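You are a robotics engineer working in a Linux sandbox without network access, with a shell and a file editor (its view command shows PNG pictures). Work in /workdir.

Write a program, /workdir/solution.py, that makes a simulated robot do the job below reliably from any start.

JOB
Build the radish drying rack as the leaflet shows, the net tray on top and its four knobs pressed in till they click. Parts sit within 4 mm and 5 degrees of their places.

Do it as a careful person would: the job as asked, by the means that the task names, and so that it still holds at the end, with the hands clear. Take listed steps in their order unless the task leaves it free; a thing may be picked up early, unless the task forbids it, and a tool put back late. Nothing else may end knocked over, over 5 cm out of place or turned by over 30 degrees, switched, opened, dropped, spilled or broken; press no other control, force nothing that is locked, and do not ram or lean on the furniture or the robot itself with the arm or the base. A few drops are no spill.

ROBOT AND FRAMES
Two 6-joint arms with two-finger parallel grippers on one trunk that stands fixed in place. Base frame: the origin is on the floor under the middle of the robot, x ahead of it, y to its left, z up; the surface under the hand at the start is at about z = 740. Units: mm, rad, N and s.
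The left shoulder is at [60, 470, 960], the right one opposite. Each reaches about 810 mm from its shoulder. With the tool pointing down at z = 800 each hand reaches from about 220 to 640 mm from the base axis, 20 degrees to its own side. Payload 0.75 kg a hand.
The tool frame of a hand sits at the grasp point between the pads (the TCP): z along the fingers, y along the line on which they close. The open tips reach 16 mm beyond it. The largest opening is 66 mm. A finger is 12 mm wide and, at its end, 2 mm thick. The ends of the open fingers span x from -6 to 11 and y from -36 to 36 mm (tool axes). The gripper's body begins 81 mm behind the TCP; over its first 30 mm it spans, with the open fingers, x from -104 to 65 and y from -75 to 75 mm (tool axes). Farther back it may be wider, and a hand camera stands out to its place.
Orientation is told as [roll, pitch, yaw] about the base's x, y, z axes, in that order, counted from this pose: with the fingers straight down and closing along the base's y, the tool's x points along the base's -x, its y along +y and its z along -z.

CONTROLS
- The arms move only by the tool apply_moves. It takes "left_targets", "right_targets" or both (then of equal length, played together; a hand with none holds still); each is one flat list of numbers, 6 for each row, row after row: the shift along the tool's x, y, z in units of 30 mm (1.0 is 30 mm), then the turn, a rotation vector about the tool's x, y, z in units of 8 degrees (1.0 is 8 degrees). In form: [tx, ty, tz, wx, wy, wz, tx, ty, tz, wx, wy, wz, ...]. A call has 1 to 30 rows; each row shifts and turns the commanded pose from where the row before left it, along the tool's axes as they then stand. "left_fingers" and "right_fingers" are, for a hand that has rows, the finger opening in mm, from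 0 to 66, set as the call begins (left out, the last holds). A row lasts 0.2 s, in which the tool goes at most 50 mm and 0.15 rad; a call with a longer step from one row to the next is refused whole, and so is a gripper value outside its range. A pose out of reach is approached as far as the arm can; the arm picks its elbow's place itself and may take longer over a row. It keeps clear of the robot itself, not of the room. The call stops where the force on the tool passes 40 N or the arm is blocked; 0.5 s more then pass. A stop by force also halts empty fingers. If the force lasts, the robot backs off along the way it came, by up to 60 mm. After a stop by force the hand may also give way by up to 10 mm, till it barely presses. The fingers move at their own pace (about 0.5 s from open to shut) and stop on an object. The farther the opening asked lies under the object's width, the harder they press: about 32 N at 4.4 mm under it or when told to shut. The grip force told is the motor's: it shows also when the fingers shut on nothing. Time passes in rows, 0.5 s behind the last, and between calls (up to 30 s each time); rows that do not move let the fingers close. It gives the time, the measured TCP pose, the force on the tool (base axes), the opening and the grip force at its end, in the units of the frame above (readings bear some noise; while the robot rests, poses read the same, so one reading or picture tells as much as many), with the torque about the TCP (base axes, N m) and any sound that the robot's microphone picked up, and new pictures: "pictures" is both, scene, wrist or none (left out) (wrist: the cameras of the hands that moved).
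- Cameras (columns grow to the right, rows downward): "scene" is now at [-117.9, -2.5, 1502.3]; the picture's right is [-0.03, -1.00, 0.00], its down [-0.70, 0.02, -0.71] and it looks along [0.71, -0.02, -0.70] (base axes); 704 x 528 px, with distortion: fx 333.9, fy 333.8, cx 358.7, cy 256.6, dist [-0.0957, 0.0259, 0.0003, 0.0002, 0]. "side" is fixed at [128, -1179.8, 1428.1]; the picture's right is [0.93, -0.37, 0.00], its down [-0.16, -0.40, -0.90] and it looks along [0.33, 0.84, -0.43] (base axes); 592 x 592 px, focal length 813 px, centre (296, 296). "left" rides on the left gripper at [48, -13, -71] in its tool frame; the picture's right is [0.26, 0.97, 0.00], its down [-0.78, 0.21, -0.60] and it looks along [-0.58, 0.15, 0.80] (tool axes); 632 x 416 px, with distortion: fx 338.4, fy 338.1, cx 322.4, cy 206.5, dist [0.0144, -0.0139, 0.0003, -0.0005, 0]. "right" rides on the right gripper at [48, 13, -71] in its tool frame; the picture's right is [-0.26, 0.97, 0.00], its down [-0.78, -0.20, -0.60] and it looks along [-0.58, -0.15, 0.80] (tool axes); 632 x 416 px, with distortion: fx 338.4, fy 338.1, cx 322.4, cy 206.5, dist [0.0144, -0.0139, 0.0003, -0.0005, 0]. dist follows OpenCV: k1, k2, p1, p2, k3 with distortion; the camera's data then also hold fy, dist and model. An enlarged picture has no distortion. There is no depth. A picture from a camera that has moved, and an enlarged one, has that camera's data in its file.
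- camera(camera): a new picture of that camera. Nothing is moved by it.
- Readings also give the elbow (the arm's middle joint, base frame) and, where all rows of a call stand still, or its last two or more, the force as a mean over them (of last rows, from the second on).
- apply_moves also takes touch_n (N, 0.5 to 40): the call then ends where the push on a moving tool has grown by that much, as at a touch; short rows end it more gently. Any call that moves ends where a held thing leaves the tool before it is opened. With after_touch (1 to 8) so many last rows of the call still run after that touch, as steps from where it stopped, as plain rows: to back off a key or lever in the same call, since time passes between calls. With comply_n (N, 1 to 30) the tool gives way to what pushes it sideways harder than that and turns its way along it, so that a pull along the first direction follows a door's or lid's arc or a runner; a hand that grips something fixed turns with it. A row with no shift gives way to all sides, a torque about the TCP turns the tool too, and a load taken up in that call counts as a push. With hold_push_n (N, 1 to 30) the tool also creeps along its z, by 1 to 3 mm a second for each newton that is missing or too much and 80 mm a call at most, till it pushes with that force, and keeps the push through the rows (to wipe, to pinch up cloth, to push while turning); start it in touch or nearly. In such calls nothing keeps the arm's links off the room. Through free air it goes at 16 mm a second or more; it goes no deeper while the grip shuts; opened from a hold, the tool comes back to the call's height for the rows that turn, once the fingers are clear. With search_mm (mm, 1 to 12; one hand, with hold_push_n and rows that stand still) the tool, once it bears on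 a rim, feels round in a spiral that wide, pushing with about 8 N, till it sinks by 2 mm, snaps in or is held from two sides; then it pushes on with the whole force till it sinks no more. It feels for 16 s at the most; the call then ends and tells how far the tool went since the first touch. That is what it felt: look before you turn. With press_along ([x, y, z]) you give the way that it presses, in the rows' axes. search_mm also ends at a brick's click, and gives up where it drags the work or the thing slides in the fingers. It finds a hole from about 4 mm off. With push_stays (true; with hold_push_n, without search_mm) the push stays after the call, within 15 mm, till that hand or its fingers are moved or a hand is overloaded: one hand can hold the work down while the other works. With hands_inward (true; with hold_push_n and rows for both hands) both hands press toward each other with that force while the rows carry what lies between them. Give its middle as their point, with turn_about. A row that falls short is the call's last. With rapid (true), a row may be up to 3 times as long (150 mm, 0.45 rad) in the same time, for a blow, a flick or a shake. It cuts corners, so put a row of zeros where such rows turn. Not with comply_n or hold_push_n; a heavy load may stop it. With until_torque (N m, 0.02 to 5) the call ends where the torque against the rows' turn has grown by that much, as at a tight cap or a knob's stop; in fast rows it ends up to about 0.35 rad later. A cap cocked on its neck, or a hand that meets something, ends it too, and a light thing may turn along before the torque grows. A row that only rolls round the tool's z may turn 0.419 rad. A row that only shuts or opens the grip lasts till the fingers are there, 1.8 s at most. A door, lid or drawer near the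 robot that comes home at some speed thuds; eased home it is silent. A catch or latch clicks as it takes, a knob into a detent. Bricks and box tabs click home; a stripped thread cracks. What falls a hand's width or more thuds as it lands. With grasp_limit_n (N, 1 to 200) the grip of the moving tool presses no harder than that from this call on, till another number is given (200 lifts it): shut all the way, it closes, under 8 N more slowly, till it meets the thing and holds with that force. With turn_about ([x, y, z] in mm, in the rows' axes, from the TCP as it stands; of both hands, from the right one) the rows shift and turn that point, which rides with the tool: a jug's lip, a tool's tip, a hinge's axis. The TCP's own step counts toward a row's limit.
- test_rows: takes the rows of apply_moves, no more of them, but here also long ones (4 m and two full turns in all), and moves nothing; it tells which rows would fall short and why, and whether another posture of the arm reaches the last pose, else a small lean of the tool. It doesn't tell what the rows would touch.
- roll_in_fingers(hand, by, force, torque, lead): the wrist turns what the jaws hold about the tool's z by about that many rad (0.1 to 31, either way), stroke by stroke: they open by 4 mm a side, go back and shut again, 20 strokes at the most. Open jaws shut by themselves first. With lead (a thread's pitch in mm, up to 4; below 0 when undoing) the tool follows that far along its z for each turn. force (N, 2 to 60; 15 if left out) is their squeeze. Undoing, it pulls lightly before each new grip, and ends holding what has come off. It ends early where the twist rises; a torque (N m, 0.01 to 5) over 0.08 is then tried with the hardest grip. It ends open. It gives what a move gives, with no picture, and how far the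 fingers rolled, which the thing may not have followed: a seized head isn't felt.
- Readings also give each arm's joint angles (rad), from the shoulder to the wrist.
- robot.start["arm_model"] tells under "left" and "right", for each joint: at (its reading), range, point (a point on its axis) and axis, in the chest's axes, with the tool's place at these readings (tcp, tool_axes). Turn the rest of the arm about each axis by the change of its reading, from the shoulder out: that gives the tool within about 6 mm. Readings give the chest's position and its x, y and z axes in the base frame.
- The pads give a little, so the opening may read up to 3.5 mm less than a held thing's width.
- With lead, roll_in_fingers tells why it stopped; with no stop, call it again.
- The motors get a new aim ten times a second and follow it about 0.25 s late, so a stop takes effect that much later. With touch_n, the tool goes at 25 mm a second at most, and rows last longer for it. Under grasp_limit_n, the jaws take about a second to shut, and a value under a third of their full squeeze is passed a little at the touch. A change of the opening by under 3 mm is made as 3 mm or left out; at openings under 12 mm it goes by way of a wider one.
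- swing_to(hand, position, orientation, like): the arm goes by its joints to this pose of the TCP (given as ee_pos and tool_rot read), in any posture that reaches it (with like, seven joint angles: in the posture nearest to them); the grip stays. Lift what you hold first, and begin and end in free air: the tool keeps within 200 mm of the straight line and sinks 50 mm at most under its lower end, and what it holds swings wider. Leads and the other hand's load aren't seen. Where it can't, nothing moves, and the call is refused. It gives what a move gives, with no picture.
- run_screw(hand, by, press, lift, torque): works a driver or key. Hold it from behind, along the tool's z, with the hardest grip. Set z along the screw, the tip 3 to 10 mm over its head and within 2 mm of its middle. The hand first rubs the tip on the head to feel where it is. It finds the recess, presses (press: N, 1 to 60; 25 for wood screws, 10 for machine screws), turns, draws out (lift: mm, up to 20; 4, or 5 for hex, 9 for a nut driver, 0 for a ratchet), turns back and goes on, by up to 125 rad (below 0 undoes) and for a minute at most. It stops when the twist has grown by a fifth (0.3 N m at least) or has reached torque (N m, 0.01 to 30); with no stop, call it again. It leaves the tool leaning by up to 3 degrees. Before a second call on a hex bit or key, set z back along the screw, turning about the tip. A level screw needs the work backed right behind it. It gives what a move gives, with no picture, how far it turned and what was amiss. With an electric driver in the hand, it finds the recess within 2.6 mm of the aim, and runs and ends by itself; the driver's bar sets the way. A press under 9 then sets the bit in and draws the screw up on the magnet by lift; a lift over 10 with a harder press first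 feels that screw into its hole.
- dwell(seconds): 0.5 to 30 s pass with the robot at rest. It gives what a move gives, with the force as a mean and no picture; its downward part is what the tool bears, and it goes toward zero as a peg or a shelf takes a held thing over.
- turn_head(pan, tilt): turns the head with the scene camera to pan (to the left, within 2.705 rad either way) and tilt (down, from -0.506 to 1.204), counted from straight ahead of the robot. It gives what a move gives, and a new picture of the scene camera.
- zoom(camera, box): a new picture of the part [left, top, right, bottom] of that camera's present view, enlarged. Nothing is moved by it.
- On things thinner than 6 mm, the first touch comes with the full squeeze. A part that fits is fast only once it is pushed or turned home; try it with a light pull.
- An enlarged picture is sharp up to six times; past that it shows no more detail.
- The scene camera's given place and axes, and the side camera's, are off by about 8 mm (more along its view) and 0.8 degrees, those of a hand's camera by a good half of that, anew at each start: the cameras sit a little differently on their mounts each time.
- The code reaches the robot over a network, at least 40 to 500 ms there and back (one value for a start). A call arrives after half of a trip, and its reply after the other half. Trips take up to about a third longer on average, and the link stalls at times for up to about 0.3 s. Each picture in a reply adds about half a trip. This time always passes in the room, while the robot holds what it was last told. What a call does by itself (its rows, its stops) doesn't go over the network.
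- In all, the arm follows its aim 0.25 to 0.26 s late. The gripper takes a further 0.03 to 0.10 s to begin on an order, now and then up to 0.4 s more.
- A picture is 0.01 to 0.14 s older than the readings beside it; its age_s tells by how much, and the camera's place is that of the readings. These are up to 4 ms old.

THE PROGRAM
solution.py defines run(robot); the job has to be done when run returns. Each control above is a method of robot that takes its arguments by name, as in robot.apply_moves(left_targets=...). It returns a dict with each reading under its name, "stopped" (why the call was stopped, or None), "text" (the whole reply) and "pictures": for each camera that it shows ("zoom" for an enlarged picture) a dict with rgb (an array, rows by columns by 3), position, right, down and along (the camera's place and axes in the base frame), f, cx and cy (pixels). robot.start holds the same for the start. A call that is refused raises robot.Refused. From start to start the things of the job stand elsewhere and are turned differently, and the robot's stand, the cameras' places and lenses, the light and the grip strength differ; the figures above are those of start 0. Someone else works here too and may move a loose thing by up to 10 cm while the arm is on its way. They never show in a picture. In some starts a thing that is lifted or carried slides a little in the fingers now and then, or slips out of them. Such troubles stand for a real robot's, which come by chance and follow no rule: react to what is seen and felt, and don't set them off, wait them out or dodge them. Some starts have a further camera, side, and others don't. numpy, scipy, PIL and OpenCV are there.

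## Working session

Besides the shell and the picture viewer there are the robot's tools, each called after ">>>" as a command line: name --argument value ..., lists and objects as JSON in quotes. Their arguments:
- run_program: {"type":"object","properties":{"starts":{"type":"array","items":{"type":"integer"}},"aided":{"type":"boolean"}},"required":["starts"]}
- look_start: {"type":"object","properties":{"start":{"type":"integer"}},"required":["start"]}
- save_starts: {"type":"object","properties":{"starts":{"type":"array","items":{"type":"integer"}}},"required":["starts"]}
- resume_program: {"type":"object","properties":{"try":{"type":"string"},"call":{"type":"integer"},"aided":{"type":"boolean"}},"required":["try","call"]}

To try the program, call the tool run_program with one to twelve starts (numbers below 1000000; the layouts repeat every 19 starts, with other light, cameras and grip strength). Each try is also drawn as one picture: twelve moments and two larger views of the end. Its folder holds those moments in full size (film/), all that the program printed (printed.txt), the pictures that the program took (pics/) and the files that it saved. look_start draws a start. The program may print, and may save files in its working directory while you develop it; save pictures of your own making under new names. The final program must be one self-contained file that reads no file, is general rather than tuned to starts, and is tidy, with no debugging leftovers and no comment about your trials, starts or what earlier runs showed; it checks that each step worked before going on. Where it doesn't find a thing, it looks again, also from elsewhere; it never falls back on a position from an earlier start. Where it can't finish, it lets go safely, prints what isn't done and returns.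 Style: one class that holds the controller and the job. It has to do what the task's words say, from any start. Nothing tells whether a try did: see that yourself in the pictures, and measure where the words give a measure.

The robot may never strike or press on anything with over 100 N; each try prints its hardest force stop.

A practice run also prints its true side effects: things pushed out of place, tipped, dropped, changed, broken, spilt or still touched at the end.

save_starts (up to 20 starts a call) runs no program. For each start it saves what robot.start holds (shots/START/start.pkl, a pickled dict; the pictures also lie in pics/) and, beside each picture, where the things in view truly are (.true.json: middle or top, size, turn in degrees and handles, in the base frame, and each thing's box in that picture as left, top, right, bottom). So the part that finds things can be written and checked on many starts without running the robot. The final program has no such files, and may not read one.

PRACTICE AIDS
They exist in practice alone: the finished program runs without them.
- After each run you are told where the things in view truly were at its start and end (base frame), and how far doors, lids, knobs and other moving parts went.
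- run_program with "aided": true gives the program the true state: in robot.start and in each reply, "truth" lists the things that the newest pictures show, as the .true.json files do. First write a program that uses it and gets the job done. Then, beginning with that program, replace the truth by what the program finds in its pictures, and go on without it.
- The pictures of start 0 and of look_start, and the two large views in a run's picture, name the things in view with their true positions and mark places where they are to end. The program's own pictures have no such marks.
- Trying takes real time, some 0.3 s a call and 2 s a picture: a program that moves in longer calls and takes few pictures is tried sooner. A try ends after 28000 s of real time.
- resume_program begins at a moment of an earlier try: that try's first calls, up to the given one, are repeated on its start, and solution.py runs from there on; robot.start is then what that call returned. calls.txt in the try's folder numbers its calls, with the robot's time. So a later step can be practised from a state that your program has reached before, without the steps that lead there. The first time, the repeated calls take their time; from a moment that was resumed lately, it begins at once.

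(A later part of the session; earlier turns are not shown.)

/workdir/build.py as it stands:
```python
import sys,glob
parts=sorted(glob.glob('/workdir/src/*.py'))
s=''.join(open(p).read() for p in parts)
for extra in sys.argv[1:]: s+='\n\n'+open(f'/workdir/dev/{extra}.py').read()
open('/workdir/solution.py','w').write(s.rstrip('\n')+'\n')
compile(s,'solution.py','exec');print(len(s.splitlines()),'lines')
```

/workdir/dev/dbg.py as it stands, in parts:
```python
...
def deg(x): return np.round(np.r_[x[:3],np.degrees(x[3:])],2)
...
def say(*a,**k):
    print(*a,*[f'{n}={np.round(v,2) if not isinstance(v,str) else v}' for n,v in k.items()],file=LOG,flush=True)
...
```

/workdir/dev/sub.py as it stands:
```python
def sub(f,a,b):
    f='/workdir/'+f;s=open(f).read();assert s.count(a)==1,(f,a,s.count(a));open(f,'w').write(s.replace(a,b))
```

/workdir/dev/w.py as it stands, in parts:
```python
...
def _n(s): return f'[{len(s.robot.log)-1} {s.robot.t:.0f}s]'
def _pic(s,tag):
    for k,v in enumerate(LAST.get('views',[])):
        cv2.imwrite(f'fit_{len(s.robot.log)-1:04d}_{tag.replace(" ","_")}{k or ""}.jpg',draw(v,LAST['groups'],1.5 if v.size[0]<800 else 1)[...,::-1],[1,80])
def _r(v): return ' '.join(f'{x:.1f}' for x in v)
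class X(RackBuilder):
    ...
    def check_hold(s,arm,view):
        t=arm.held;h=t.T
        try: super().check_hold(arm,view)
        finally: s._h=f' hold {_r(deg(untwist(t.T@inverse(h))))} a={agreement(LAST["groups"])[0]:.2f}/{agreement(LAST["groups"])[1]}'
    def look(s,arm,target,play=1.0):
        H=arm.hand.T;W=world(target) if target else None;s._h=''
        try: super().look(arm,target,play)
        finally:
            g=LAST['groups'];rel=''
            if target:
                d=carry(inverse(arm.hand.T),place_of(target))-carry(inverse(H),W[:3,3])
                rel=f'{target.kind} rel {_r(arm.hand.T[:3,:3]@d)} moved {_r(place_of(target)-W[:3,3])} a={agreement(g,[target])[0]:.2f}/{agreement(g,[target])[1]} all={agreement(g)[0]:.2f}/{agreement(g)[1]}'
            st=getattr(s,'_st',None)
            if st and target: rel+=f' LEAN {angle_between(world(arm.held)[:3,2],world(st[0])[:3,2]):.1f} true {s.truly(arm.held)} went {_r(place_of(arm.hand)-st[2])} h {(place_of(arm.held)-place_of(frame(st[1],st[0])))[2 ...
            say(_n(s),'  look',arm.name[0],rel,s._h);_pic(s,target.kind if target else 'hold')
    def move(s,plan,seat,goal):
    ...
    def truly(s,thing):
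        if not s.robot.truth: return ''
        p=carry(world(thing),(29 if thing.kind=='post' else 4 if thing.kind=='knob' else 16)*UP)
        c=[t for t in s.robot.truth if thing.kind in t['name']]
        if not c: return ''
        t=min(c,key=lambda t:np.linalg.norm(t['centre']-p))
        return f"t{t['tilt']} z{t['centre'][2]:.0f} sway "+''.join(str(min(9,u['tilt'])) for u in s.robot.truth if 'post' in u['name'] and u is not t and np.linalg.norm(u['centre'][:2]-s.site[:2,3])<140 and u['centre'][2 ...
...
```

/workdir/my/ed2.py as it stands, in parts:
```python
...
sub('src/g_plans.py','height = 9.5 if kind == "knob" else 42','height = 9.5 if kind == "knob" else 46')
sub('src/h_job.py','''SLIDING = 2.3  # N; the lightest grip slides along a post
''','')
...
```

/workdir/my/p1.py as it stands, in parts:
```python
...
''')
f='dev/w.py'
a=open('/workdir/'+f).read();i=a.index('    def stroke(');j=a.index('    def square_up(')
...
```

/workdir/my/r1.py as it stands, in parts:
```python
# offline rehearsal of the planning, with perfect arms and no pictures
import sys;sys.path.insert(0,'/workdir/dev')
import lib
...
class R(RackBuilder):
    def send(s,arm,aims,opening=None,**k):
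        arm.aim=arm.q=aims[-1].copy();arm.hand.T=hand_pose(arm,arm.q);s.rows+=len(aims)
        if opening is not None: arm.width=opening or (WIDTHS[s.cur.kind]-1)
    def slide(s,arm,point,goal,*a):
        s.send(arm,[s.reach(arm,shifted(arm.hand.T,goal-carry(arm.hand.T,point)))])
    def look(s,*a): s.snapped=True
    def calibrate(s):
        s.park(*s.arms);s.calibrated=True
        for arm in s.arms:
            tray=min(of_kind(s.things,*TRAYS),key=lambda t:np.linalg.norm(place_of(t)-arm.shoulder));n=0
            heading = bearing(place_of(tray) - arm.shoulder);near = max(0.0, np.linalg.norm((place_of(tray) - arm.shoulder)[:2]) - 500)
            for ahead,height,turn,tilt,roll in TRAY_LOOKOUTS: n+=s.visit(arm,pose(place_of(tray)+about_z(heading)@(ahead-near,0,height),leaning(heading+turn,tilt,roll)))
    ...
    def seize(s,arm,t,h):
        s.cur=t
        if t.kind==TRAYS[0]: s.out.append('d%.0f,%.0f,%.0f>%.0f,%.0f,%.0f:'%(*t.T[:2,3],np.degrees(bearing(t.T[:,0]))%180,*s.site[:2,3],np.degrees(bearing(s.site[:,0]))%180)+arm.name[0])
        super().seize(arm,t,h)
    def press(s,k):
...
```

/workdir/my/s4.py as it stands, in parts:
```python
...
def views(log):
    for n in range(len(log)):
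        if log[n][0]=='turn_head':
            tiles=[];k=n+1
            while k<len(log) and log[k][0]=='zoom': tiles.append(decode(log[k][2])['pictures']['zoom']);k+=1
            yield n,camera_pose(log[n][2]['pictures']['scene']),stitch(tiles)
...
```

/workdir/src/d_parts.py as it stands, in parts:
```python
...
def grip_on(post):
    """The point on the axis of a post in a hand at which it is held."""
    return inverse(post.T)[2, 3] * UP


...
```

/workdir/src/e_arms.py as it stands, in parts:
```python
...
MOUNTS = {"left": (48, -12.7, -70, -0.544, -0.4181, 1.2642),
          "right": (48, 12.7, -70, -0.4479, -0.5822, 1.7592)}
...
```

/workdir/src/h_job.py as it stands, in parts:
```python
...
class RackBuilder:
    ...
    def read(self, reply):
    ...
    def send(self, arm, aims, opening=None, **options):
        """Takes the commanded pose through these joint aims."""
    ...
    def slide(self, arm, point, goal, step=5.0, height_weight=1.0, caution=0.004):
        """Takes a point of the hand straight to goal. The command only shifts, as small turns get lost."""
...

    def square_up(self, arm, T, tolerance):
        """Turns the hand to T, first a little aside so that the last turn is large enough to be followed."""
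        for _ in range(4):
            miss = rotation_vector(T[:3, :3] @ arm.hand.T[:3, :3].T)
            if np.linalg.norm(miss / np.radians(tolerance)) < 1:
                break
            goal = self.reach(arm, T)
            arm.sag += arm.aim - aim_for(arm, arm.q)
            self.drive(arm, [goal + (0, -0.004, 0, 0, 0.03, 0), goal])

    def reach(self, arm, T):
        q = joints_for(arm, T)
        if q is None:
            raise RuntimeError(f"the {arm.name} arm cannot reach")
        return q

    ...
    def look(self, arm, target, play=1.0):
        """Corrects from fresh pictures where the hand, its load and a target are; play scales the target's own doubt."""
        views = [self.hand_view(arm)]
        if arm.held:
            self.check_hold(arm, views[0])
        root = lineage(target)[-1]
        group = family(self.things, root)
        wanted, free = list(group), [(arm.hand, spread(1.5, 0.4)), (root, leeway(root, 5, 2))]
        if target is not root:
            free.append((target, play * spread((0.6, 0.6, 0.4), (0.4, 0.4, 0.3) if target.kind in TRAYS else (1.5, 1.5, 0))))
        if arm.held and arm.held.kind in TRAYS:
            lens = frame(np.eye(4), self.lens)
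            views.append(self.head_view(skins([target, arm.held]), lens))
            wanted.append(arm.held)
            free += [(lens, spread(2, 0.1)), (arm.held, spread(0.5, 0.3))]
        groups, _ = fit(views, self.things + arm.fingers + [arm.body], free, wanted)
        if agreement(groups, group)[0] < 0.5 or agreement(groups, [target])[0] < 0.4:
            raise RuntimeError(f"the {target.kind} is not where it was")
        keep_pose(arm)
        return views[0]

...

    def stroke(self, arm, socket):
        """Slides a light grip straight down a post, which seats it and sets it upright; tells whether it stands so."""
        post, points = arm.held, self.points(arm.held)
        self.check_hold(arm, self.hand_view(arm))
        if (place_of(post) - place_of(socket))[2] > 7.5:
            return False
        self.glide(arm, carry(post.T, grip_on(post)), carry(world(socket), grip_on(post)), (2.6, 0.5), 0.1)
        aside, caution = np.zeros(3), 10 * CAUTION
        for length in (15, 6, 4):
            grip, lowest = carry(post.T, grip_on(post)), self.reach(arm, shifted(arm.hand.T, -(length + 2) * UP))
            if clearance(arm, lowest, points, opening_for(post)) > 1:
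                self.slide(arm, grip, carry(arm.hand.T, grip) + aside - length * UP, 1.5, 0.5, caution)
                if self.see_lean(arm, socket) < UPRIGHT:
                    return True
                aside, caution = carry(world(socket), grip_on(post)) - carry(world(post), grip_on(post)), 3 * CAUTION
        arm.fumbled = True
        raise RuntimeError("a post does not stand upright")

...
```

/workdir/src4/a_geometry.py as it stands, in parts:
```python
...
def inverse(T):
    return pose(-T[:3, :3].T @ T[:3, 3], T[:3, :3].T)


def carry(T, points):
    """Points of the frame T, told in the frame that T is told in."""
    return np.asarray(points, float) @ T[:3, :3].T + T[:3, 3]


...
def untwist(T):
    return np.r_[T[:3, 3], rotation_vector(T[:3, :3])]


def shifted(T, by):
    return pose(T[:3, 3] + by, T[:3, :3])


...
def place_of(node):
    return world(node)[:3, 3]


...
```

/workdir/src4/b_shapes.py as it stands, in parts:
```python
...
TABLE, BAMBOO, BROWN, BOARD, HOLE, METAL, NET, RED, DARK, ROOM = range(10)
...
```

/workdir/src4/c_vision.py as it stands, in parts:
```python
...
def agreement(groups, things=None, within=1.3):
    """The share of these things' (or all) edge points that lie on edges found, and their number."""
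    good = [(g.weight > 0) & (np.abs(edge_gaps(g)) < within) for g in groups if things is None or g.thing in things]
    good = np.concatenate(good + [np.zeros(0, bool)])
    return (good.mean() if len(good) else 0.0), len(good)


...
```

```bash
cd /workdir; python - <<'E'
import sys;sys.path.insert(0,'/workdir/dev')
from sub import sub
sub('src/h_job.py','''            self.check_hold(arm, views[0])
        root''','''            self.check_hold(arm, views[0])
        if target is None:
            return views[0]
        root''')
sub('my/r1.py','''    def look(s,*a): s.snapped=True
''','''    def look(s,*a): s.snapped=True
    def see_neighbours(s,*a): pass
    def hand_view(s,*a): pass
    def check_hold(s,*a): return 1
    def see_lean(s,*a): return 0
''')
sub('my/r1.py','''        super().seize(arm,t,h)''','''        return super().seize(arm,t,h)''')
sub('my/r1.py','''    def slide(s,arm,point,goal,*a):
        s.send(arm,[s.reach(arm,shifted(arm.hand.T,goal-carry(arm.hand.T,point)))])''','''    def slide(s,arm,point,goal,*a):
        s.send(arm,[s.reach(arm,shifted(arm.hand.T,goal-carry(arm.hand.T,point)))])
    def bear(s,*a): pass''')
sub('dev/w.py','''        try: super().check_hold(arm,view)
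        finally: s._h=''','''        try: return super().check_hold(arm,view)
        finally:
            if not getattr(s,'_in',0): say(_n(s),'  hold',arm.name[0],_r(deg(untwist(t.T@inverse(h)))),f'a={agreement(LAST["groups"])[0]:.2f}/{agreement(LAST["groups"])[1]}');_pic(s,'hold')
            s._h=''')
sub('dev/w.py','''        try: super().look(arm,target,play)
        finally:
''','''        s._in=1
        try: return super().look(arm,target,play)
        finally:
            s._in=0
''')
a=open('dev/w.py').read()
import re
i=a.index("            st=getattr(s,'_st',None)");j=a.index("            say(_n(s),'  look'")
a=a[:i]+a[j:]
i=a.index("    def stroke(");j=a.index("    def square_up")
a=a[:i]+'''    def stroke(s,arm,socket):
        s._p=place_of(arm.hand);r=super().stroke(arm,socket)
        say(_n(s),'    STROKE',r,'F',_r(arm.force));return r
    def see_lean(s,arm,socket):
        r=super().see_lean(arm,socket);g=LAST['groups']
        say(_n(s),f'    LEAN {r:.1f} true',s.truly(arm.held),'went',_r(place_of(arm.hand)-s._p),f'level {grip_on(arm.held)[2]:.0f} a={agreement(g,[arm.held])[0]:.2f} all={agreement(g)[0]:.2f}');_pic(s,'lean');return r
    def see_neighbours(s,arm,view,thing):
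        P=[t.T for t in s.things];super().see_neighbours(arm,view,thing)
        for t,T in zip(s.things,P):
            if t.T is not T: say(_n(s),'    neighbour',t.kind,_r(deg(untwist(inverse(T)@t.T))))
    def seize(s,arm,thing,hold):
        r=super().seize(arm,thing,hold)
        if not r: say(_n(s),'  NO ROOM')
        return r
    def calibrate_camera(s,arm,views):
        super().calibrate_camera(arm,views);say(_n(s),'  mount',_r(arm.camera.T[:3,3]-MOUNTS[arm.name][:3]))
'''+a[j:]
open('dev/w.py','w').write(a)
E
(python my/r1.py 0 2 4 6 8 10 12 14 16 18 > my/r1a.txt 2>&1 & python my/r1.py 1 3 5 7 9 11 13 15 17 > my/r1b.txt 2>&1; wait); cat my/r1a.txt my/r1b.txt
```

```text
The rack is built and its four knobs have clicked.
0 62s 1997 cal7 cal7 d562,88,165>520,85,75:l k@290,120:L3.1 p:L1.2 p:L0.8 p:R1.3 p:R0.9 s:L0.9 p:L1.1 p:L0.9 p:R1.7 p:R2.1 n:R4.0(11.0>13.5) k:L3.2 k:L2.7 k:R2.8 k:L3.1
The rack is built and its four knobs have clicked.
2 28s 2129 cal7 cal7 d479,-39,95>440,-35,90:r k@310,140:L1.0 k@410,-640:R1.1 p:L1.0 p:L1.0 p:R0.9 p:R0.9 s:L1.7 p:L1.2 p:L2.2(13.4>8.8) p:R1.2 p:R0.9 n:R1.1 k:L2.7 k:L2.7 k:R2.6 k:L5.7
Not done: slatted tray, upper posts, net tray, knobs (the slatted tray does not go into its place).
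4 87s 3171 cal7 cal7 d514,-13,163>460,25,90:l k@370,200:L1.9 k@430,360:L8.2 p:L0.9 p:L0.8 p:R0.9 p:R0.9 s:L1.0 !!the slatted tray does not go into its place s:L0.8 !!the slatted tray does not go into its place s:L1.2 !!the slatted tray does not go into its place s:L1.3 !!the slatted tray does not go into its place s:L1.2 !!the slatted tray does not go into its place s:L1.3 !!the slatted tray does not go into its place s:L1.3 !!the slatted tray does not go into its place s:L1.5 !!the slatted tray does not go into its place s:L1.2 !!the slatted tray does not go into its place
The rack is built and its four knobs have clicked.
6 107s 2092 cal7 cal7 k@410,-660:R0.9 k@450,-560:R0.8 d557,28,2>460,-20,90:r p:L1.1 p:L0.9 p:R0.8 p:R0.8 s:L1.7 p:L1.1 p:L1.0 p:R0.9 p:R1.7 n:R1.2 k:L3.6 k:R3.0 k:R2.6 k:R2.6
The rack is built and its four knobs have clicked.
8 54s 1998 cal7 cal7 d495,62,143>440,70,90:l k@390,700:L1.1 p:L0.9 p:L0.9 p:R1.0 p:R0.9 s:L0.9 p:L0.8 p:L0.8 p:R1.0 p:R1.6 n:R2.6 k:L2.8 k:L2.6 k:R2.9 k:R2.7
The rack is built and its four knobs have clicked.
10 72s 2088 cal7 cal7 d458,-82,88>480,-50,105:r k@310,160:L0.8 k@350,-180:R1.0 p:L0.9 p:L0.9 p:R1.1 p:R0.9 s:L1.9(11.8>13.4) p:L0.9 p:L1.1 p:R1.0 p:R0.8 n:R1.4 k:L2.8 k:L3.2 k:R3.0 k:R2.9
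The rack is built and its four knobs have clicked.
12 29s 2041 cal7 cal7 d546,69,21>500,25,75:l k@310,120:L1.3 p:L1.3 p:L0.8 p:R1.0 p:R0.9 s:L1.3 p:L1.6 p:L0.8 p:R1.0 p:R1.0 n:R2.1 k:L2.9 k:L2.6 k:R3.2 k:L3.7
The rack is built and its four knobs have clicked.
14 44s 2019 cal7 cal7 d580,63,19>500,70,75:l k@410,660:L2.8 p:L1.1 p:L0.9 p:R1.4 p:R0.9 s:L0.9 p:L1.4 p:L0.9 p:R1.3 p:R1.2 n:R3.8(8.5>13.4) k:L2.9 k:L2.8 k:R2.8 k:R4.8
The rack is built and its four knobs have clicked.
16 42s 2122 cal7 cal7 d516,180,175>460,115,60:l k@290,120:L1.5 k@350,220:L3.2 k@350,740:L1.6 p:L1.1 p:L0.9 p:R1.0 p:R1.0 s:L0.8 p:L1.2 p:L0.8 p:R1.2 p:R1.0 n:R4.0(10.4>13.7) k:L3.2 k:L4.4 k:L3.4 k:L2.8
The rack is built and its four knobs have clicked.
18 46s 2150 cal7 cal7 p:L1.3 p:L0.8 p:R1.5 p:R0.8 k@410,-660:R1.3 s:L2.3 p:L1.1 p:L0.8 k@450,380:L8.2 k@450,560:L9.7 p:R1.6 p:R1.3 n:R1.3 k:L2.8 k:L2.8 k:R2.9 k:L6.2
The rack is built and its four knobs have clicked.
1 42s 2011 cal7 cal6 d594,-52,73>560,-80,105:r k@370,-160:R0.8 p:L1.8 p:L1.0 p:R1.4 p:R0.8 s:L6.2(13.4>14.2) p:L2.0 p:L1.4 p:R1.8 p:R1.3 n:R1.8 k:L3.7 k:R3.1 k:R3.5 k:R2.7
Not done: net tray, knobs (the net tray does not go into its place).
3 51s 3748 cal7 cal7 d467,98,5>480,70,165:l k@390,-240:R2.8 p:L1.5 p:L0.9 p:R1.7 p:R0.9 s:L0.9 p:L1.7 p:L0.7 p:R1.7 p:R1.0 n:R2.7 !!the net tray does not go into its place n:R0.7 !!the net tray does not go into its place n:R1.2 !!the net tray does not go into its place n:R2.8(9.4>13.3) !!the net tray does not go into its place n:R3.1 !!the net tray does not go into its place n:R2.9 !!the net tray does not go into its place n:R3.2 !!the net tray does not go into its place n:R3.2(9.4>13.3) !!the net tray does not go into its place n:R3.1 !!the net tray does not go into its place
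The rack is built and its four knobs have clicked.
5 57s 2088 cal7 cal7 d561,33,42>500,25,90:r k@330,-280:R1.0 k@310,140:L1.0 p:L1.0 p:L0.9 p:R1.3 p:R0.8 s:L1.2 p:L0.9 p:L0.8 p:R1.2 p:R0.8 n:R2.0 k:L2.8 k:L4.2 k:R2.8 k:R3.0
The rack is built and its four knobs have clicked.
7 41s 2048 cal7 cal7 d507,34,107>480,25,90:l k@310,100:L1.0 p:L1.0 p:L0.8 p:R1.2 k@450,-560:R10.2(13.3>10.8) p:R0.9 s:L1.3 p:L0.8 p:L0.7 p:R1.0 p:R1.0 n:R1.8 k:L3.3 k:L3.8 k:R2.8 k:R2.6
The rack is built and its four knobs have clicked.
9 70s 2124 cal7 cal7 d574,97,123>520,40,90:l k@310,100:L1.7 p:L1.0 p:L0.8 p:R1.4 p:R0.8 s:L1.5(12.5>13.3) p:L1.0 p:L0.8 p:R2.1 p:R1.3 n:R2.4 k:L3.1 k:L2.8 k:R3.0 k:L2.9
The rack is built and its four knobs have clicked.
11 46s 1926 cal7 cal7 d524,-103,100>480,-125,90:r p:R1.4 p:L0.9 p:R1.0 p:R1.0 s:L4.1(12.6>13.9) p:L1.9 p:L1.1 p:R0.8 p:R0.8 n:R0.8 k:L2.9 k:L3.6 k:R3.3 k:R3.0
The rack is built and its four knobs have clicked.
13 40s 2001 cal7 cal7 d575,182,71>520,220,90:l k@350,180:L1.0 p:L1.0 p:L1.0 p:L1.3 p:L1.1 s:L0.8 p:L0.9 p:L0.9 p:L1.7 p:R2.5 n:L11.4(14.8>9.2) k:L3.9 k:L2.8 k:L3.6 k:R2.9
The rack is built and its four knobs have clicked.
15 91s 2218 cal7 cal7 k@310,-140:R0.9 k@350,200:L0.8 k@390,-700:R1.4 d562,-121,1>480,-80,105:r p:L1.2 p:L1.4 p:R1.0 p:R0.9 s:L2.8(12.1>13.6) p:L1.3 p:L1.5 p:R1.0 p:R0.8 n:R0.9 k:L2.8 k:R3.3 k:R2.8 k:R2.9
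The rack is built and its four knobs have clicked.
17 32s 1913 cal7 cal7 d532,-29,81>460,-35,90:r k@390,240:L0.9 p:L1.0 p:L0.9 p:R0.8 p:R1.0 s:L2.0 p:L1.4 p:L1.1 p:R1.0 p:R1.0 n:R1.2 k:L2.7 k:L3.0 k:R2.7 k:R4.1
```

```bash
cd /workdir; python - <<'E'
import sys;sys.path.insert(0,'/workdir/dev')
from sub import sub
s=open('my/r1.py').read()
if 'arm.force=np.zeros' not in s: sub('my/r1.py','s.rows+=len(aims)','s.rows+=len(aims);arm.force=np.zeros(3)')
E
(python my/r1.py 3 > my/r1a.txt 2>&1 & python my/r1.py 4 > my/r1b.txt 2>&1; wait); cat my/r1a.txt my/r1b.txt; python build.py dbg w
```

```text
The rack is built and its four knobs have clicked.
3 42s 2084 cal7 cal7 d467,98,5>480,70,165:l k@390,-240:R2.8 p:L1.5 p:L0.9 p:R1.7 p:R0.9 s:L0.9 p:L1.7 p:L0.7 p:R1.7 p:R1.0 n:R2.7 k:L3.3 k:L2.8 k:R2.9 k:R3.2
The rack is built and its four knobs have clicked.
4 79s 2076 cal7 cal7 d514,-13,163>460,25,90:l k@370,200:L1.9 k@430,360:L8.2 p:L0.9 p:L0.8 p:R0.9 p:R0.9 s:L1.0 p:L0.8 p:L0.8 p:R1.0 p:R1.5 n:R1.8 k:L2.8 k:L2.9 k:R2.7 k:R4.4
2197 lines
```

>>> run_program --starts '[94,97,96,99,100,102]' --aided true

```text
start 94: the program ran to its end; ended at 1320 s after 824 calls; force stops 0; side effects: none; picture: runs/070_start94/film.png
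truly, at the start (base frame, mm): drip tray middle [468.0, -32.0, 756.0], turned -165.0 degrees; slatted tray middle [704.0, 329.0, 756.0], turned -167.0 degrees; net tray middle [503.0, -453.0, 756.0], turned -31.0 degrees; bamboo post middle [436.0, 177.0, 785.0], turned -90.0 degrees; bamboo post middle [485.0, -222.0, 785.0], turned -88.0 degrees; bamboo post middle [484.0, 177.0, 785.0], turned -90.0 degrees; bamboo post middle [533.0, -221.0, 785.0], turned -88.0 degrees; bamboo post middle [532.0, 177.0, 785.0], turned -90.0 degrees; bamboo post middle [581.0, -219.0, 785.0], turned -88.0 degrees; bamboo post middle [580.0, 177.0, 785.0], turned -90.0 degrees; bamboo post middle [629.0, -218.0, 785.0], turned -88.0 degrees; corner knob middle [577.0, 125.0, 752.0], turned -27.0 degrees; corner knob middle [379.0, 118.0, 752.0], turned 71.0 degrees; corner knob middle [671.0, 103.0, 752.0], turned 109.0 degrees; corner knob middle [391.0, -176.0, 752.0], turned -93.0 degrees; peg board middle [460.0, 177.0, 748.0], turned -90.0 degrees
truly, at the end (base frame, mm): drip tray middle [466.0, -13.0, 756.0], turned -92.0 degrees; slatted tray middle [465.0, -13.0, 846.0], turned 88.0 degrees; net tray middle [465.0, -13.0, 936.0], turned 88.0 degrees; bamboo post middle [402.0, 100.0, 891.0], turned -73.0 degrees; bamboo post middle [529.0, -126.0, 801.0], turned -93.0 degrees; bamboo post middle [538.0, 94.0, 801.0], turned -116.0 degrees; bamboo post middle [393.0, -120.0, 801.0], turned -79.0 degrees; bamboo post middle [402.0, 100.0, 801.0], turned -108.0 degrees; bamboo post middle [529.0, -125.0, 891.0], turned -113.0 degrees; bamboo post middle [538.0, 94.0, 891.0], turned -93.0 degrees; bamboo post middle [393.0, -119.0, 891.0], turned -62.0 degrees;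 corner knob middle [402.0, 100.0, 957.0], turned 92.0 degrees; corner knob middle [538.0, 94.0, 957.0], turned 54.0 degrees; corner knob middle [393.0, -120.0, 957.0], turned 114.0 degrees; corner knob middle [529.0, -125.0, 957.0], turned -58.0 degrees
The rack is built and its four knobs have clicked.
825 calls 1320s cpu 202 | 449:the post is not where it was

start 97: the program ran to its end; ended at 1456 s after 783 calls; force stops 0; side effects: none; picture: runs/070_start97/film.png
truly, at the start (base frame, mm): drip tray middle [487.0, -50.0, 756.0], turned -85.0 degrees; slatted tray middle [485.0, 442.0, 756.0], turned -134.0 degrees; net tray middle [515.0, -418.0, 756.0], turned 132.0 degrees; bamboo post middle [550.0, 144.0, 785.0], turned -81.0 degrees; bamboo post middle [463.0, -217.0, 785.0], turned -91.0 degrees; bamboo post middle [597.0, 151.0, 785.0], turned -81.0 degrees; bamboo post middle [511.0, -218.0, 785.0], turned -91.0 degrees; bamboo post middle [645.0, 159.0, 785.0], turned -81.0 degrees; bamboo post middle [559.0, -218.0, 785.0], turned -91.0 degrees; bamboo post middle [692.0, 166.0, 785.0], turned -81.0 degrees; bamboo post middle [607.0, -219.0, 785.0], turned -91.0 degrees; corner knob middle [392.0, 162.0, 752.0], turned 158.0 degrees; corner knob middle [316.0, -134.0, 752.0], turned 140.0 degrees; corner knob middle [407.0, 244.0, 752.0], turned -27.0 degrees; corner knob middle [336.0, 101.0, 752.0], turned 123.0 degrees; peg board middle [487.0, -217.0, 748.0], turned -91.0 degrees
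truly, at the end (base frame, mm): drip tray middle [437.0, -39.0, 756.0], turned -90.0 degrees; slatted tray middle [437.0, -39.0, 846.0], turned -90.0 degrees; net tray middle [437.0, -39.0, 936.0], turned -90.0 degrees; bamboo post middle [505.0, 71.0, 801.0], turned -109.0 degrees; bamboo post middle [505.0, -149.0, 801.0], turned -90.0 degrees; bamboo post middle [369.0, 71.0, 801.0], turned -136.0 degrees; bamboo post middle [369.0, -149.0, 801.0], turned -90.0 degrees; bamboo post middle [505.0, 71.0, 891.0], turned -105.0 degrees; bamboo post middle [506.0, -149.0, 891.0], turned -103.0 degrees; bamboo post middle [369.0, 71.0, 891.0], turned 180.0 degrees; bamboo post middle [370.0, -149.0, 891.0], turned -60.0 degrees; corner knob middle [370.0, -149.0, 957.0], turned 116.0 degrees; corner knob middle [506.0, -149.0, 957.0], turned -72.0 degrees; corner knob middle [369.0, 71.0, 957.0], turned 93.0 degrees; corner knob middle [505.0, 71.0, 957.0], turned 56.0 degrees
The rack is built and its four knobs have clicked.
784 calls 1454s cpu 138 | 486:the post is not where it was | 603:the net tray is not where it was

start 96: the program ran to its end; ended at 1291 s after 760 calls; force stops 0; side effects: none; picture: runs/070_start96/film.png
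truly, at the start (base frame, mm): drip tray middle [592.0, -52.0, 756.0], turned 73.0 degrees; slatted tray middle [666.0, 328.0, 756.0], turned 61.0 degrees; net tray middle [525.0, -505.0, 756.0], turned -72.0 degrees; bamboo post middle [486.0, 127.0, 785.0], turned -90.0 degrees; bamboo post middle [486.0, -267.0, 785.0], turned -90.0 degrees; bamboo post middle [534.0, 127.0, 785.0], turned -90.0 degrees; bamboo post middle [534.0, -267.0, 785.0], turned -90.0 degrees; bamboo post middle [582.0, 127.0, 785.0], turned -90.0 degrees; bamboo post middle [582.0, -267.0, 785.0], turned -90.0 degrees; bamboo post middle [630.0, 127.0, 785.0], turned -90.0 degrees; bamboo post middle [630.0, -267.0, 785.0], turned -90.0 degrees; corner knob middle [365.0, -60.0, 752.0], turned -105.0 degrees; corner knob middle [461.0, -310.0, 752.0], turned 130.0 degrees; corner knob middle [443.0, 60.0, 752.0], turned -88.0 degrees; corner knob middle [426.0, -148.0, 752.0], turned 107.0 degrees; peg board middle [510.0, -267.0, 748.0], turned -90.0 degrees
truly, at the end (base frame, mm): drip tray middle [449.0, -45.0, 756.0], turned 88.0 degrees; slatted tray middle [449.0, -45.0, 846.0], turned 88.0 degrees; net tray middle [448.0, -45.0, 936.0], turned -92.0 degrees; bamboo post middle [521.0, 62.0, 801.0], turned -91.0 degrees; bamboo post middle [513.0, -158.0, 801.0], turned -70.0 degrees; bamboo post middle [385.0, 67.0, 801.0], turned -92.0 degrees; bamboo post middle [377.0, -153.0, 801.0], turned -77.0 degrees; bamboo post middle [521.0, 62.0, 891.0], turned -92.0 degrees; bamboo post middle [512.0, -158.0, 891.0], turned -97.0 degrees; bamboo post middle [385.0, 67.0, 891.0], turned -107.0 degrees; bamboo post middle [376.0, -153.0, 891.0], turned -63.0 degrees; corner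 knob middle [385.0, 67.0, 957.0], turned 73.0 degrees; corner knob middle [376.0, -152.0, 957.0], turned -49.0 degrees; corner knob middle [521.0, 62.0, 957.0], turned 103.0 degrees; corner knob middle [512.0, -158.0, 957.0], turned -59.0 degrees
The rack is built and its four knobs have clicked.
761 calls 1290s cpu 269 | 429:the post is not where it was

start 99: the program ran to its end; ended at 1304 s after 788 calls; force stops 0; side effects: none; picture: runs/070_start99/film.png
truly, at the start (base frame, mm): drip tray middle [512.0, -11.0, 756.0], turned 163.0 degrees; slatted tray middle [552.0, 511.0, 756.0], turned 90.0 degrees; net tray middle [522.0, -398.0, 756.0], turned 90.0 degrees; bamboo post middle [498.0, 272.0, 785.0], turned -92.0 degrees; bamboo post middle [528.0, -178.0, 785.0], turned -95.0 degrees; bamboo post middle [546.0, 270.0, 785.0], turned -92.0 degrees; bamboo post middle [576.0, -182.0, 785.0], turned -95.0 degrees; bamboo post middle [594.0, 269.0, 785.0], turned -92.0 degrees; bamboo post middle [624.0, -186.0, 785.0], turned -95.0 degrees; bamboo post middle [642.0, 267.0, 785.0], turned -92.0 degrees; bamboo post middle [672.0, -190.0, 785.0], turned -95.0 degrees; corner knob middle [414.0, 180.0, 752.0], turned -51.0 degrees; corner knob middle [384.0, -283.0, 752.0], turned 149.0 degrees; corner knob middle [658.0, 146.0, 752.0], turned -154.0 degrees; corner knob middle [334.0, -58.0, 752.0], turned -57.0 degrees; peg board middle [522.0, 271.0, 748.0], turned -92.0 degrees
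truly, at the end (base frame, mm): drip tray middle [462.0, 29.0, 756.0], turned 94.0 degrees; slatted tray middle [462.0, 29.0, 846.0], turned 94.0 degrees; net tray middle [461.0, 28.0, 936.0], turned 94.0 degrees; bamboo post middle [522.0, 144.0, 801.0], turned -102.0 degrees; bamboo post middle [537.0, -76.0, 801.0], turned -71.0 degrees; bamboo post middle [386.0, 134.0, 801.0], turned -116.0 degrees; bamboo post middle [402.0, -86.0, 801.0], turned -75.0 degrees; bamboo post middle [522.0, 143.0, 891.0], turned -115.0 degrees; bamboo post middle [537.0, -76.0, 891.0], turned -56.0 degrees; bamboo post middle [386.0, 134.0, 891.0], turned -114.0 degrees; bamboo post middle [401.0, -86.0, 891.0], turned -69.0 degrees; corner knob middle [401.0, -86.0, 957.0], turned 154.0 degrees; corner knob middle [537.0, -77.0, 957.0], turned -86.0 degrees; corner knob middle [522.0, 143.0, 957.0], turned 37.0 degrees; corner knob middle [386.0, 134.0, 957.0], turned -148.0 degrees
The rack is built and its four knobs have clicked.
789 calls 1304s cpu 316 | 408:the post is not where it was | 759:the knob is not where it was

start 100: the program ran to its end; ended at 1468 s after 824 calls; force stops 0; side effects: none; picture: runs/070_start100/film.png
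truly, at the start (base frame, mm): drip tray middle [561.0, 42.0, 756.0], turned -137.0 degrees; slatted tray middle [538.0, 455.0, 756.0], turned -13.0 degrees; net tray middle [470.0, -414.0, 756.0], turned 139.0 degrees; bamboo post middle [416.0, 250.0, 785.0], turned -98.0 degrees; bamboo post middle [438.0, -171.0, 785.0], turned -91.0 degrees; bamboo post middle [464.0, 244.0, 785.0], turned -98.0 degrees; bamboo post middle [486.0, -172.0, 785.0], turned -91.0 degrees; bamboo post middle [511.0, 237.0, 785.0], turned -98.0 degrees; bamboo post middle [534.0, -173.0, 785.0], turned -91.0 degrees; bamboo post middle [559.0, 230.0, 785.0], turned -98.0 degrees; bamboo post middle [582.0, -174.0, 785.0], turned -91.0 degrees; corner knob middle [370.0, 65.0, 752.0], turned 165.0 degrees; corner knob middle [290.0, -85.0, 752.0], turned -62.0 degrees; corner knob middle [334.0, 133.0, 752.0], turned 135.0 degrees; corner knob middle [375.0, -34.0, 752.0], turned 54.0 degrees; peg board middle [440.0, 247.0, 748.0], turned -98.0 degrees
truly, at the end (base frame, mm): drip tray middle [447.0, 15.0, 756.0], turned -90.0 degrees; slatted tray middle [446.0, 15.0, 846.0], turned -90.0 degrees; net tray middle [446.0, 15.0, 936.0], turned 90.0 degrees; bamboo post middle [515.0, 125.0, 801.0], turned 12.0 degrees; bamboo post middle [514.0, -95.0, 801.0], turned -79.0 degrees; bamboo post middle [379.0, 126.0, 801.0], turned -122.0 degrees; bamboo post middle [378.0, -95.0, 801.0], turned -70.0 degrees; bamboo post middle [515.0, 124.0, 891.0], turned -104.0 degrees; bamboo post middle [513.0, -96.0, 891.0], turned -75.0 degrees; bamboo post middle [379.0, 126.0, 891.0], turned -120.0 degrees; bamboo post middle [377.0, -95.0, 891.0], turned -91.0 degrees; corner knob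 middle [379.0, 125.0, 957.0], turned 78.0 degrees; corner knob middle [377.0, -95.0, 957.0], turned -75.0 degrees; corner knob middle [515.0, 124.0, 957.0], turned 123.0 degrees; corner knob middle [513.0, -96.0, 957.0], turned -123.0 degrees
The rack is built and its four knobs have clicked.
825 calls 1468s cpu 389 | 193:the drip tray is not where it was | 504:the post is not where it was | 580:the post is not where it was

start 102: the program ran to its end; ended at 1270 s after 726 calls; force stops 0; side effects: none; picture: runs/070_start102/film.png
truly, at the start (base frame, mm): drip tray middle [499.0, 20.0, 756.0], turned -73.0 degrees; slatted tray middle [492.0, 481.0, 756.0], turned -138.0 degrees; net tray middle [548.0, -322.0, 756.0], turned 175.0 degrees; bamboo post middle [428.0, 212.0, 785.0], turned -85.0 degrees; bamboo post middle [436.0, -167.0, 785.0], turned -90.0 degrees; bamboo post middle [476.0, 216.0, 785.0], turned -85.0 degrees; bamboo post middle [484.0, -167.0, 785.0], turned -90.0 degrees; bamboo post middle [523.0, 220.0, 785.0], turned -85.0 degrees; bamboo post middle [532.0, -167.0, 785.0], turned -90.0 degrees; bamboo post middle [571.0, 224.0, 785.0], turned -85.0 degrees; bamboo post middle [580.0, -167.0, 785.0], turned -90.0 degrees; corner knob middle [349.0, 36.0, 752.0], turned -54.0 degrees; corner knob middle [311.0, -253.0, 752.0], turned 125.0 degrees; corner knob middle [342.0, 265.0, 752.0], turned 12.0 degrees; corner knob middle [677.0, -108.0, 752.0], turned -157.0 degrees; peg board middle [452.0, 214.0, 748.0], turned -85.0 degrees
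truly, at the end (base frame, mm): drip tray middle [473.0, 20.0, 756.0], turned -88.0 degrees; slatted tray middle [473.0, 20.0, 846.0], turned 92.0 degrees; net tray middle [473.0, 20.0, 936.0], turned -87.0 degrees; bamboo post middle [537.0, 133.0, 801.0], turned -87.0 degrees; bamboo post middle [410.0, -93.0, 801.0], turned -75.0 degrees; bamboo post middle [400.0, 127.0, 801.0], turned -103.0 degrees; bamboo post middle [546.0, -86.0, 891.0], turned -88.0 degrees; bamboo post middle [536.0, 133.0, 891.0], turned -87.0 degrees; bamboo post middle [410.0, -93.0, 891.0], turned -71.0 degrees; bamboo post middle [400.0, 127.0, 891.0], turned -71.0 degrees; bamboo post middle [546.0, -87.0, 801.0], turned -57.0 degrees; corner knob middle [400.0, 127.0, 957.0], turned 96.0 degrees; corner knob middle [546.0, -86.0, 957.0], turned -88.0 degrees; corner knob middle [536.0, 133.0, 957.0], turned 93.0 degrees; corner knob middle [410.0, -93.0, 957.0], turned -54.0 degrees
The rack is built and its four knobs have clicked.
727 calls 1268s cpu 164 | 277:the slatted tray is not where it was | 396:the post is not where it was
```

```bash
cd /workdir; for d in runs/070*; do echo "=== $d"; grep -E "LEAN (0\.[89]|[1-9])|true t[1-9]|!!!|HEARD (t|c)|NOT SEATED|lower False|NO ROOM|PUT BACK|neighbour" $d/dbg.txt | cut -c1-170; done
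```

```text
=== runs/070_start100
[193 498s] !!! the drip tray is not where it was < look<look<leave<leave<move<move<fill_corner
[199 507s] PUT BACK post
[211 556s]   lower False 1.1 -2.0 12.1 0.4 0.2 -0.3
[501 988s]     LEAN 0.8 true t0 z891 sway 0000 went 1.1 -1.2 -17.6 level 35 a=0.55 all=0.71
[504 992s] !!! the post is not where it was < look<look<leave<leave<move<move<fill_corner
[580 1093s] !!! the post is not where it was < look<look<leave<leave<move<move<fill_corner
[628 1179s]     neighbour drip tray 0.1 -0.7 0.0 -0.0 0.0 -0.0
=== runs/070_start102
[119 323s]     LEAN 1.0 true t0 z801 sway  went 2.1 -1.1 -16.9 level 37 a=0.70 all=0.84
[244 511s]   lower False -1.9 -1.2 12.8 -0.5 0.4 0.0
[267 538s]     LEAN 0.4 true t1 z801 sway 00 went 1.3 1.5 -19.3 level 35 a=0.59 all=0.75
[277 563s] !!! the slatted tray is not where it was < look<look<seize<seize<move<move<stack
[396 742s] !!! the post is not where it was < look<look<leave<leave<move<move<fill_corner
[519 937s]     neighbour board -0.8 1.7 0.0 -0.0 0.0 0.0
=== runs/070_start94
[51 186s]     neighbour board -0.2 0.2 0.0 0.0 0.0 -0.0
[83 255s]     neighbour drip tray -0.3 -0.3 0.0 0.0 -0.0 0.1
[83 255s]     neighbour board 0.4 -0.1 0.0 0.0 0.0 -0.0
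[149 382s]   lower False -1.4 1.1 13.2 -0.2 -0.1 -0.1
[172 405s]     LEAN 0.4 true t1 z801 sway  went 0.8 -1.1 -23.4 level 32 a=0.61 all=0.78
[349 638s]   lower False 1.1 0.1 14.8 -0.5 0.0 -0.0
[362 650s]   lower False -3.1 1.6 13.1 0.3 0.9 -0.2
[389 685s]     neighbour drip tray -0.4 -1.2 -0.0 -0.0 -0.0 -0.4
[389 685s]     neighbour board -0.1 0.0 -0.0 0.0 0.0 0.2
[449 757s] !!! the post is not where it was < look<look<leave<leave<move<move<fill_corner
[515 866s]   lower False 0.5 0.1 8.1 0.1 -0.1 0.3
=== runs/070_start96
[77 252s]     neighbour board -0.4 0.7 0.0 0.0 -0.0 0.1
[109 330s]     neighbour drip tray 0.3 -0.9 0.0 0.0 0.0 -0.0
[190 481s]     LEAN 0.8 true t0 z801 sway  went 1.4 -1.0 -16.9 level 38 a=0.75 all=0.85
[262 573s]     LEAN 0.5 true t1 z801 sway 00 went 1.5 1.8 -18.0 level 34 a=0.72 all=0.86
[369 732s]   lower False -1.6 -0.0 11.7 0.2 -0.1 -0.1
[429 804s] !!! the post is not where it was < look<look<leave<leave<move<move<fill_corner
[493 896s]   lower False -1.4 0.6 13.2 0.2 0.2 -0.1
[705 1216s]     neighbour board 0.3 0.3 0.0 0.0 0.0 0.1
=== runs/070_start97
[156 394s]     LEAN 0.9 true t1 z801 sway  went 0.9 -1.0 -15.5 level 38 a=0.70 all=0.83
[183 434s]   lower False -1.2 1.6 13.5 -0.3 -0.0 0.3
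[196 450s]   lower False -2.1 0.5 11.3 -0.4 -1.5 0.5
[486 913s] !!! the post is not where it was < look<look<leave<leave<move<move<fill_corner
[603 1124s] !!! the net tray is not where it was < look<look<lower<lower<leave<leave<move
[702 1310s]     neighbour board 0.4 -1.0 0.0 0.0 -0.0 0.0
=== runs/070_start99
[51 183s]     neighbour drip tray 1.1 0.4 -0.0 -0.0 0.0 -0.3
[163 426s]     LEAN 0.9 true t0 z801 sway  went 1.1 -0.0 -17.5 level 36 a=0.62 all=0.75
[199 466s]     LEAN 1.1 true t0 z801 sway 0 went 1.6 -1.3 -14.6 level 40 a=0.43 all=0.68
[201 469s]     LEAN 0.8 true t0 z801 sway 0 went 1.6 -1.6 -21.1 level 33 a=0.41 all=0.64
[235 516s]     LEAN 0.9 true t0 z801 sway 00 went 2.6 1.9 -8.6 level 40 a=0.70 all=0.80
[260 545s]   lower False -2.1 -1.1 13.2 -0.3 -0.2 0.1
[285 569s]     LEAN 0.8 true t0 z801 sway 000 went 1.1 1.6 -18.3 level 35 a=0.56 all=0.77
[367 689s]     LEAN 1.0 true t1 z891 sway 0000 went 1.8 -1.3 -14.6 level 39 a=0.37 all=0.63
[408 740s] !!! the post is not where it was < look<look<leave<leave<move<move<fill_corner
[432 780s]   lower False 0.4 1.0 14.2 -0.4 0.1 0.3
[445 794s]   lower False -1.8 -0.3 12.9 -0.4 0.2 -0.1
[492 853s]   lower False -1.3 -2.0 13.8 0.4 -0.7 -0.7
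[558 952s]     neighbour board -0.1 0.4 0.0 -0.0 0.0 0.1
[608 1027s]     neighbour board 1.7 2.0 -0.0 0.0 -0.0 0.1
[608 1027s]     neighbour knob 0.0 0.8 0.1 -2.2 -0.0 0.0
[637 1066s]   lower False -3.6 -2.8 8.3 -0.1 -1.3 0.6
[726 1213s]     neighbour drip tray 1.2 -1.6 0.0 -0.0 -0.0 -0.2
[759 1259s] !!! the knob is not where it was < look<look<leave<leave<move<move<fill_corner
```

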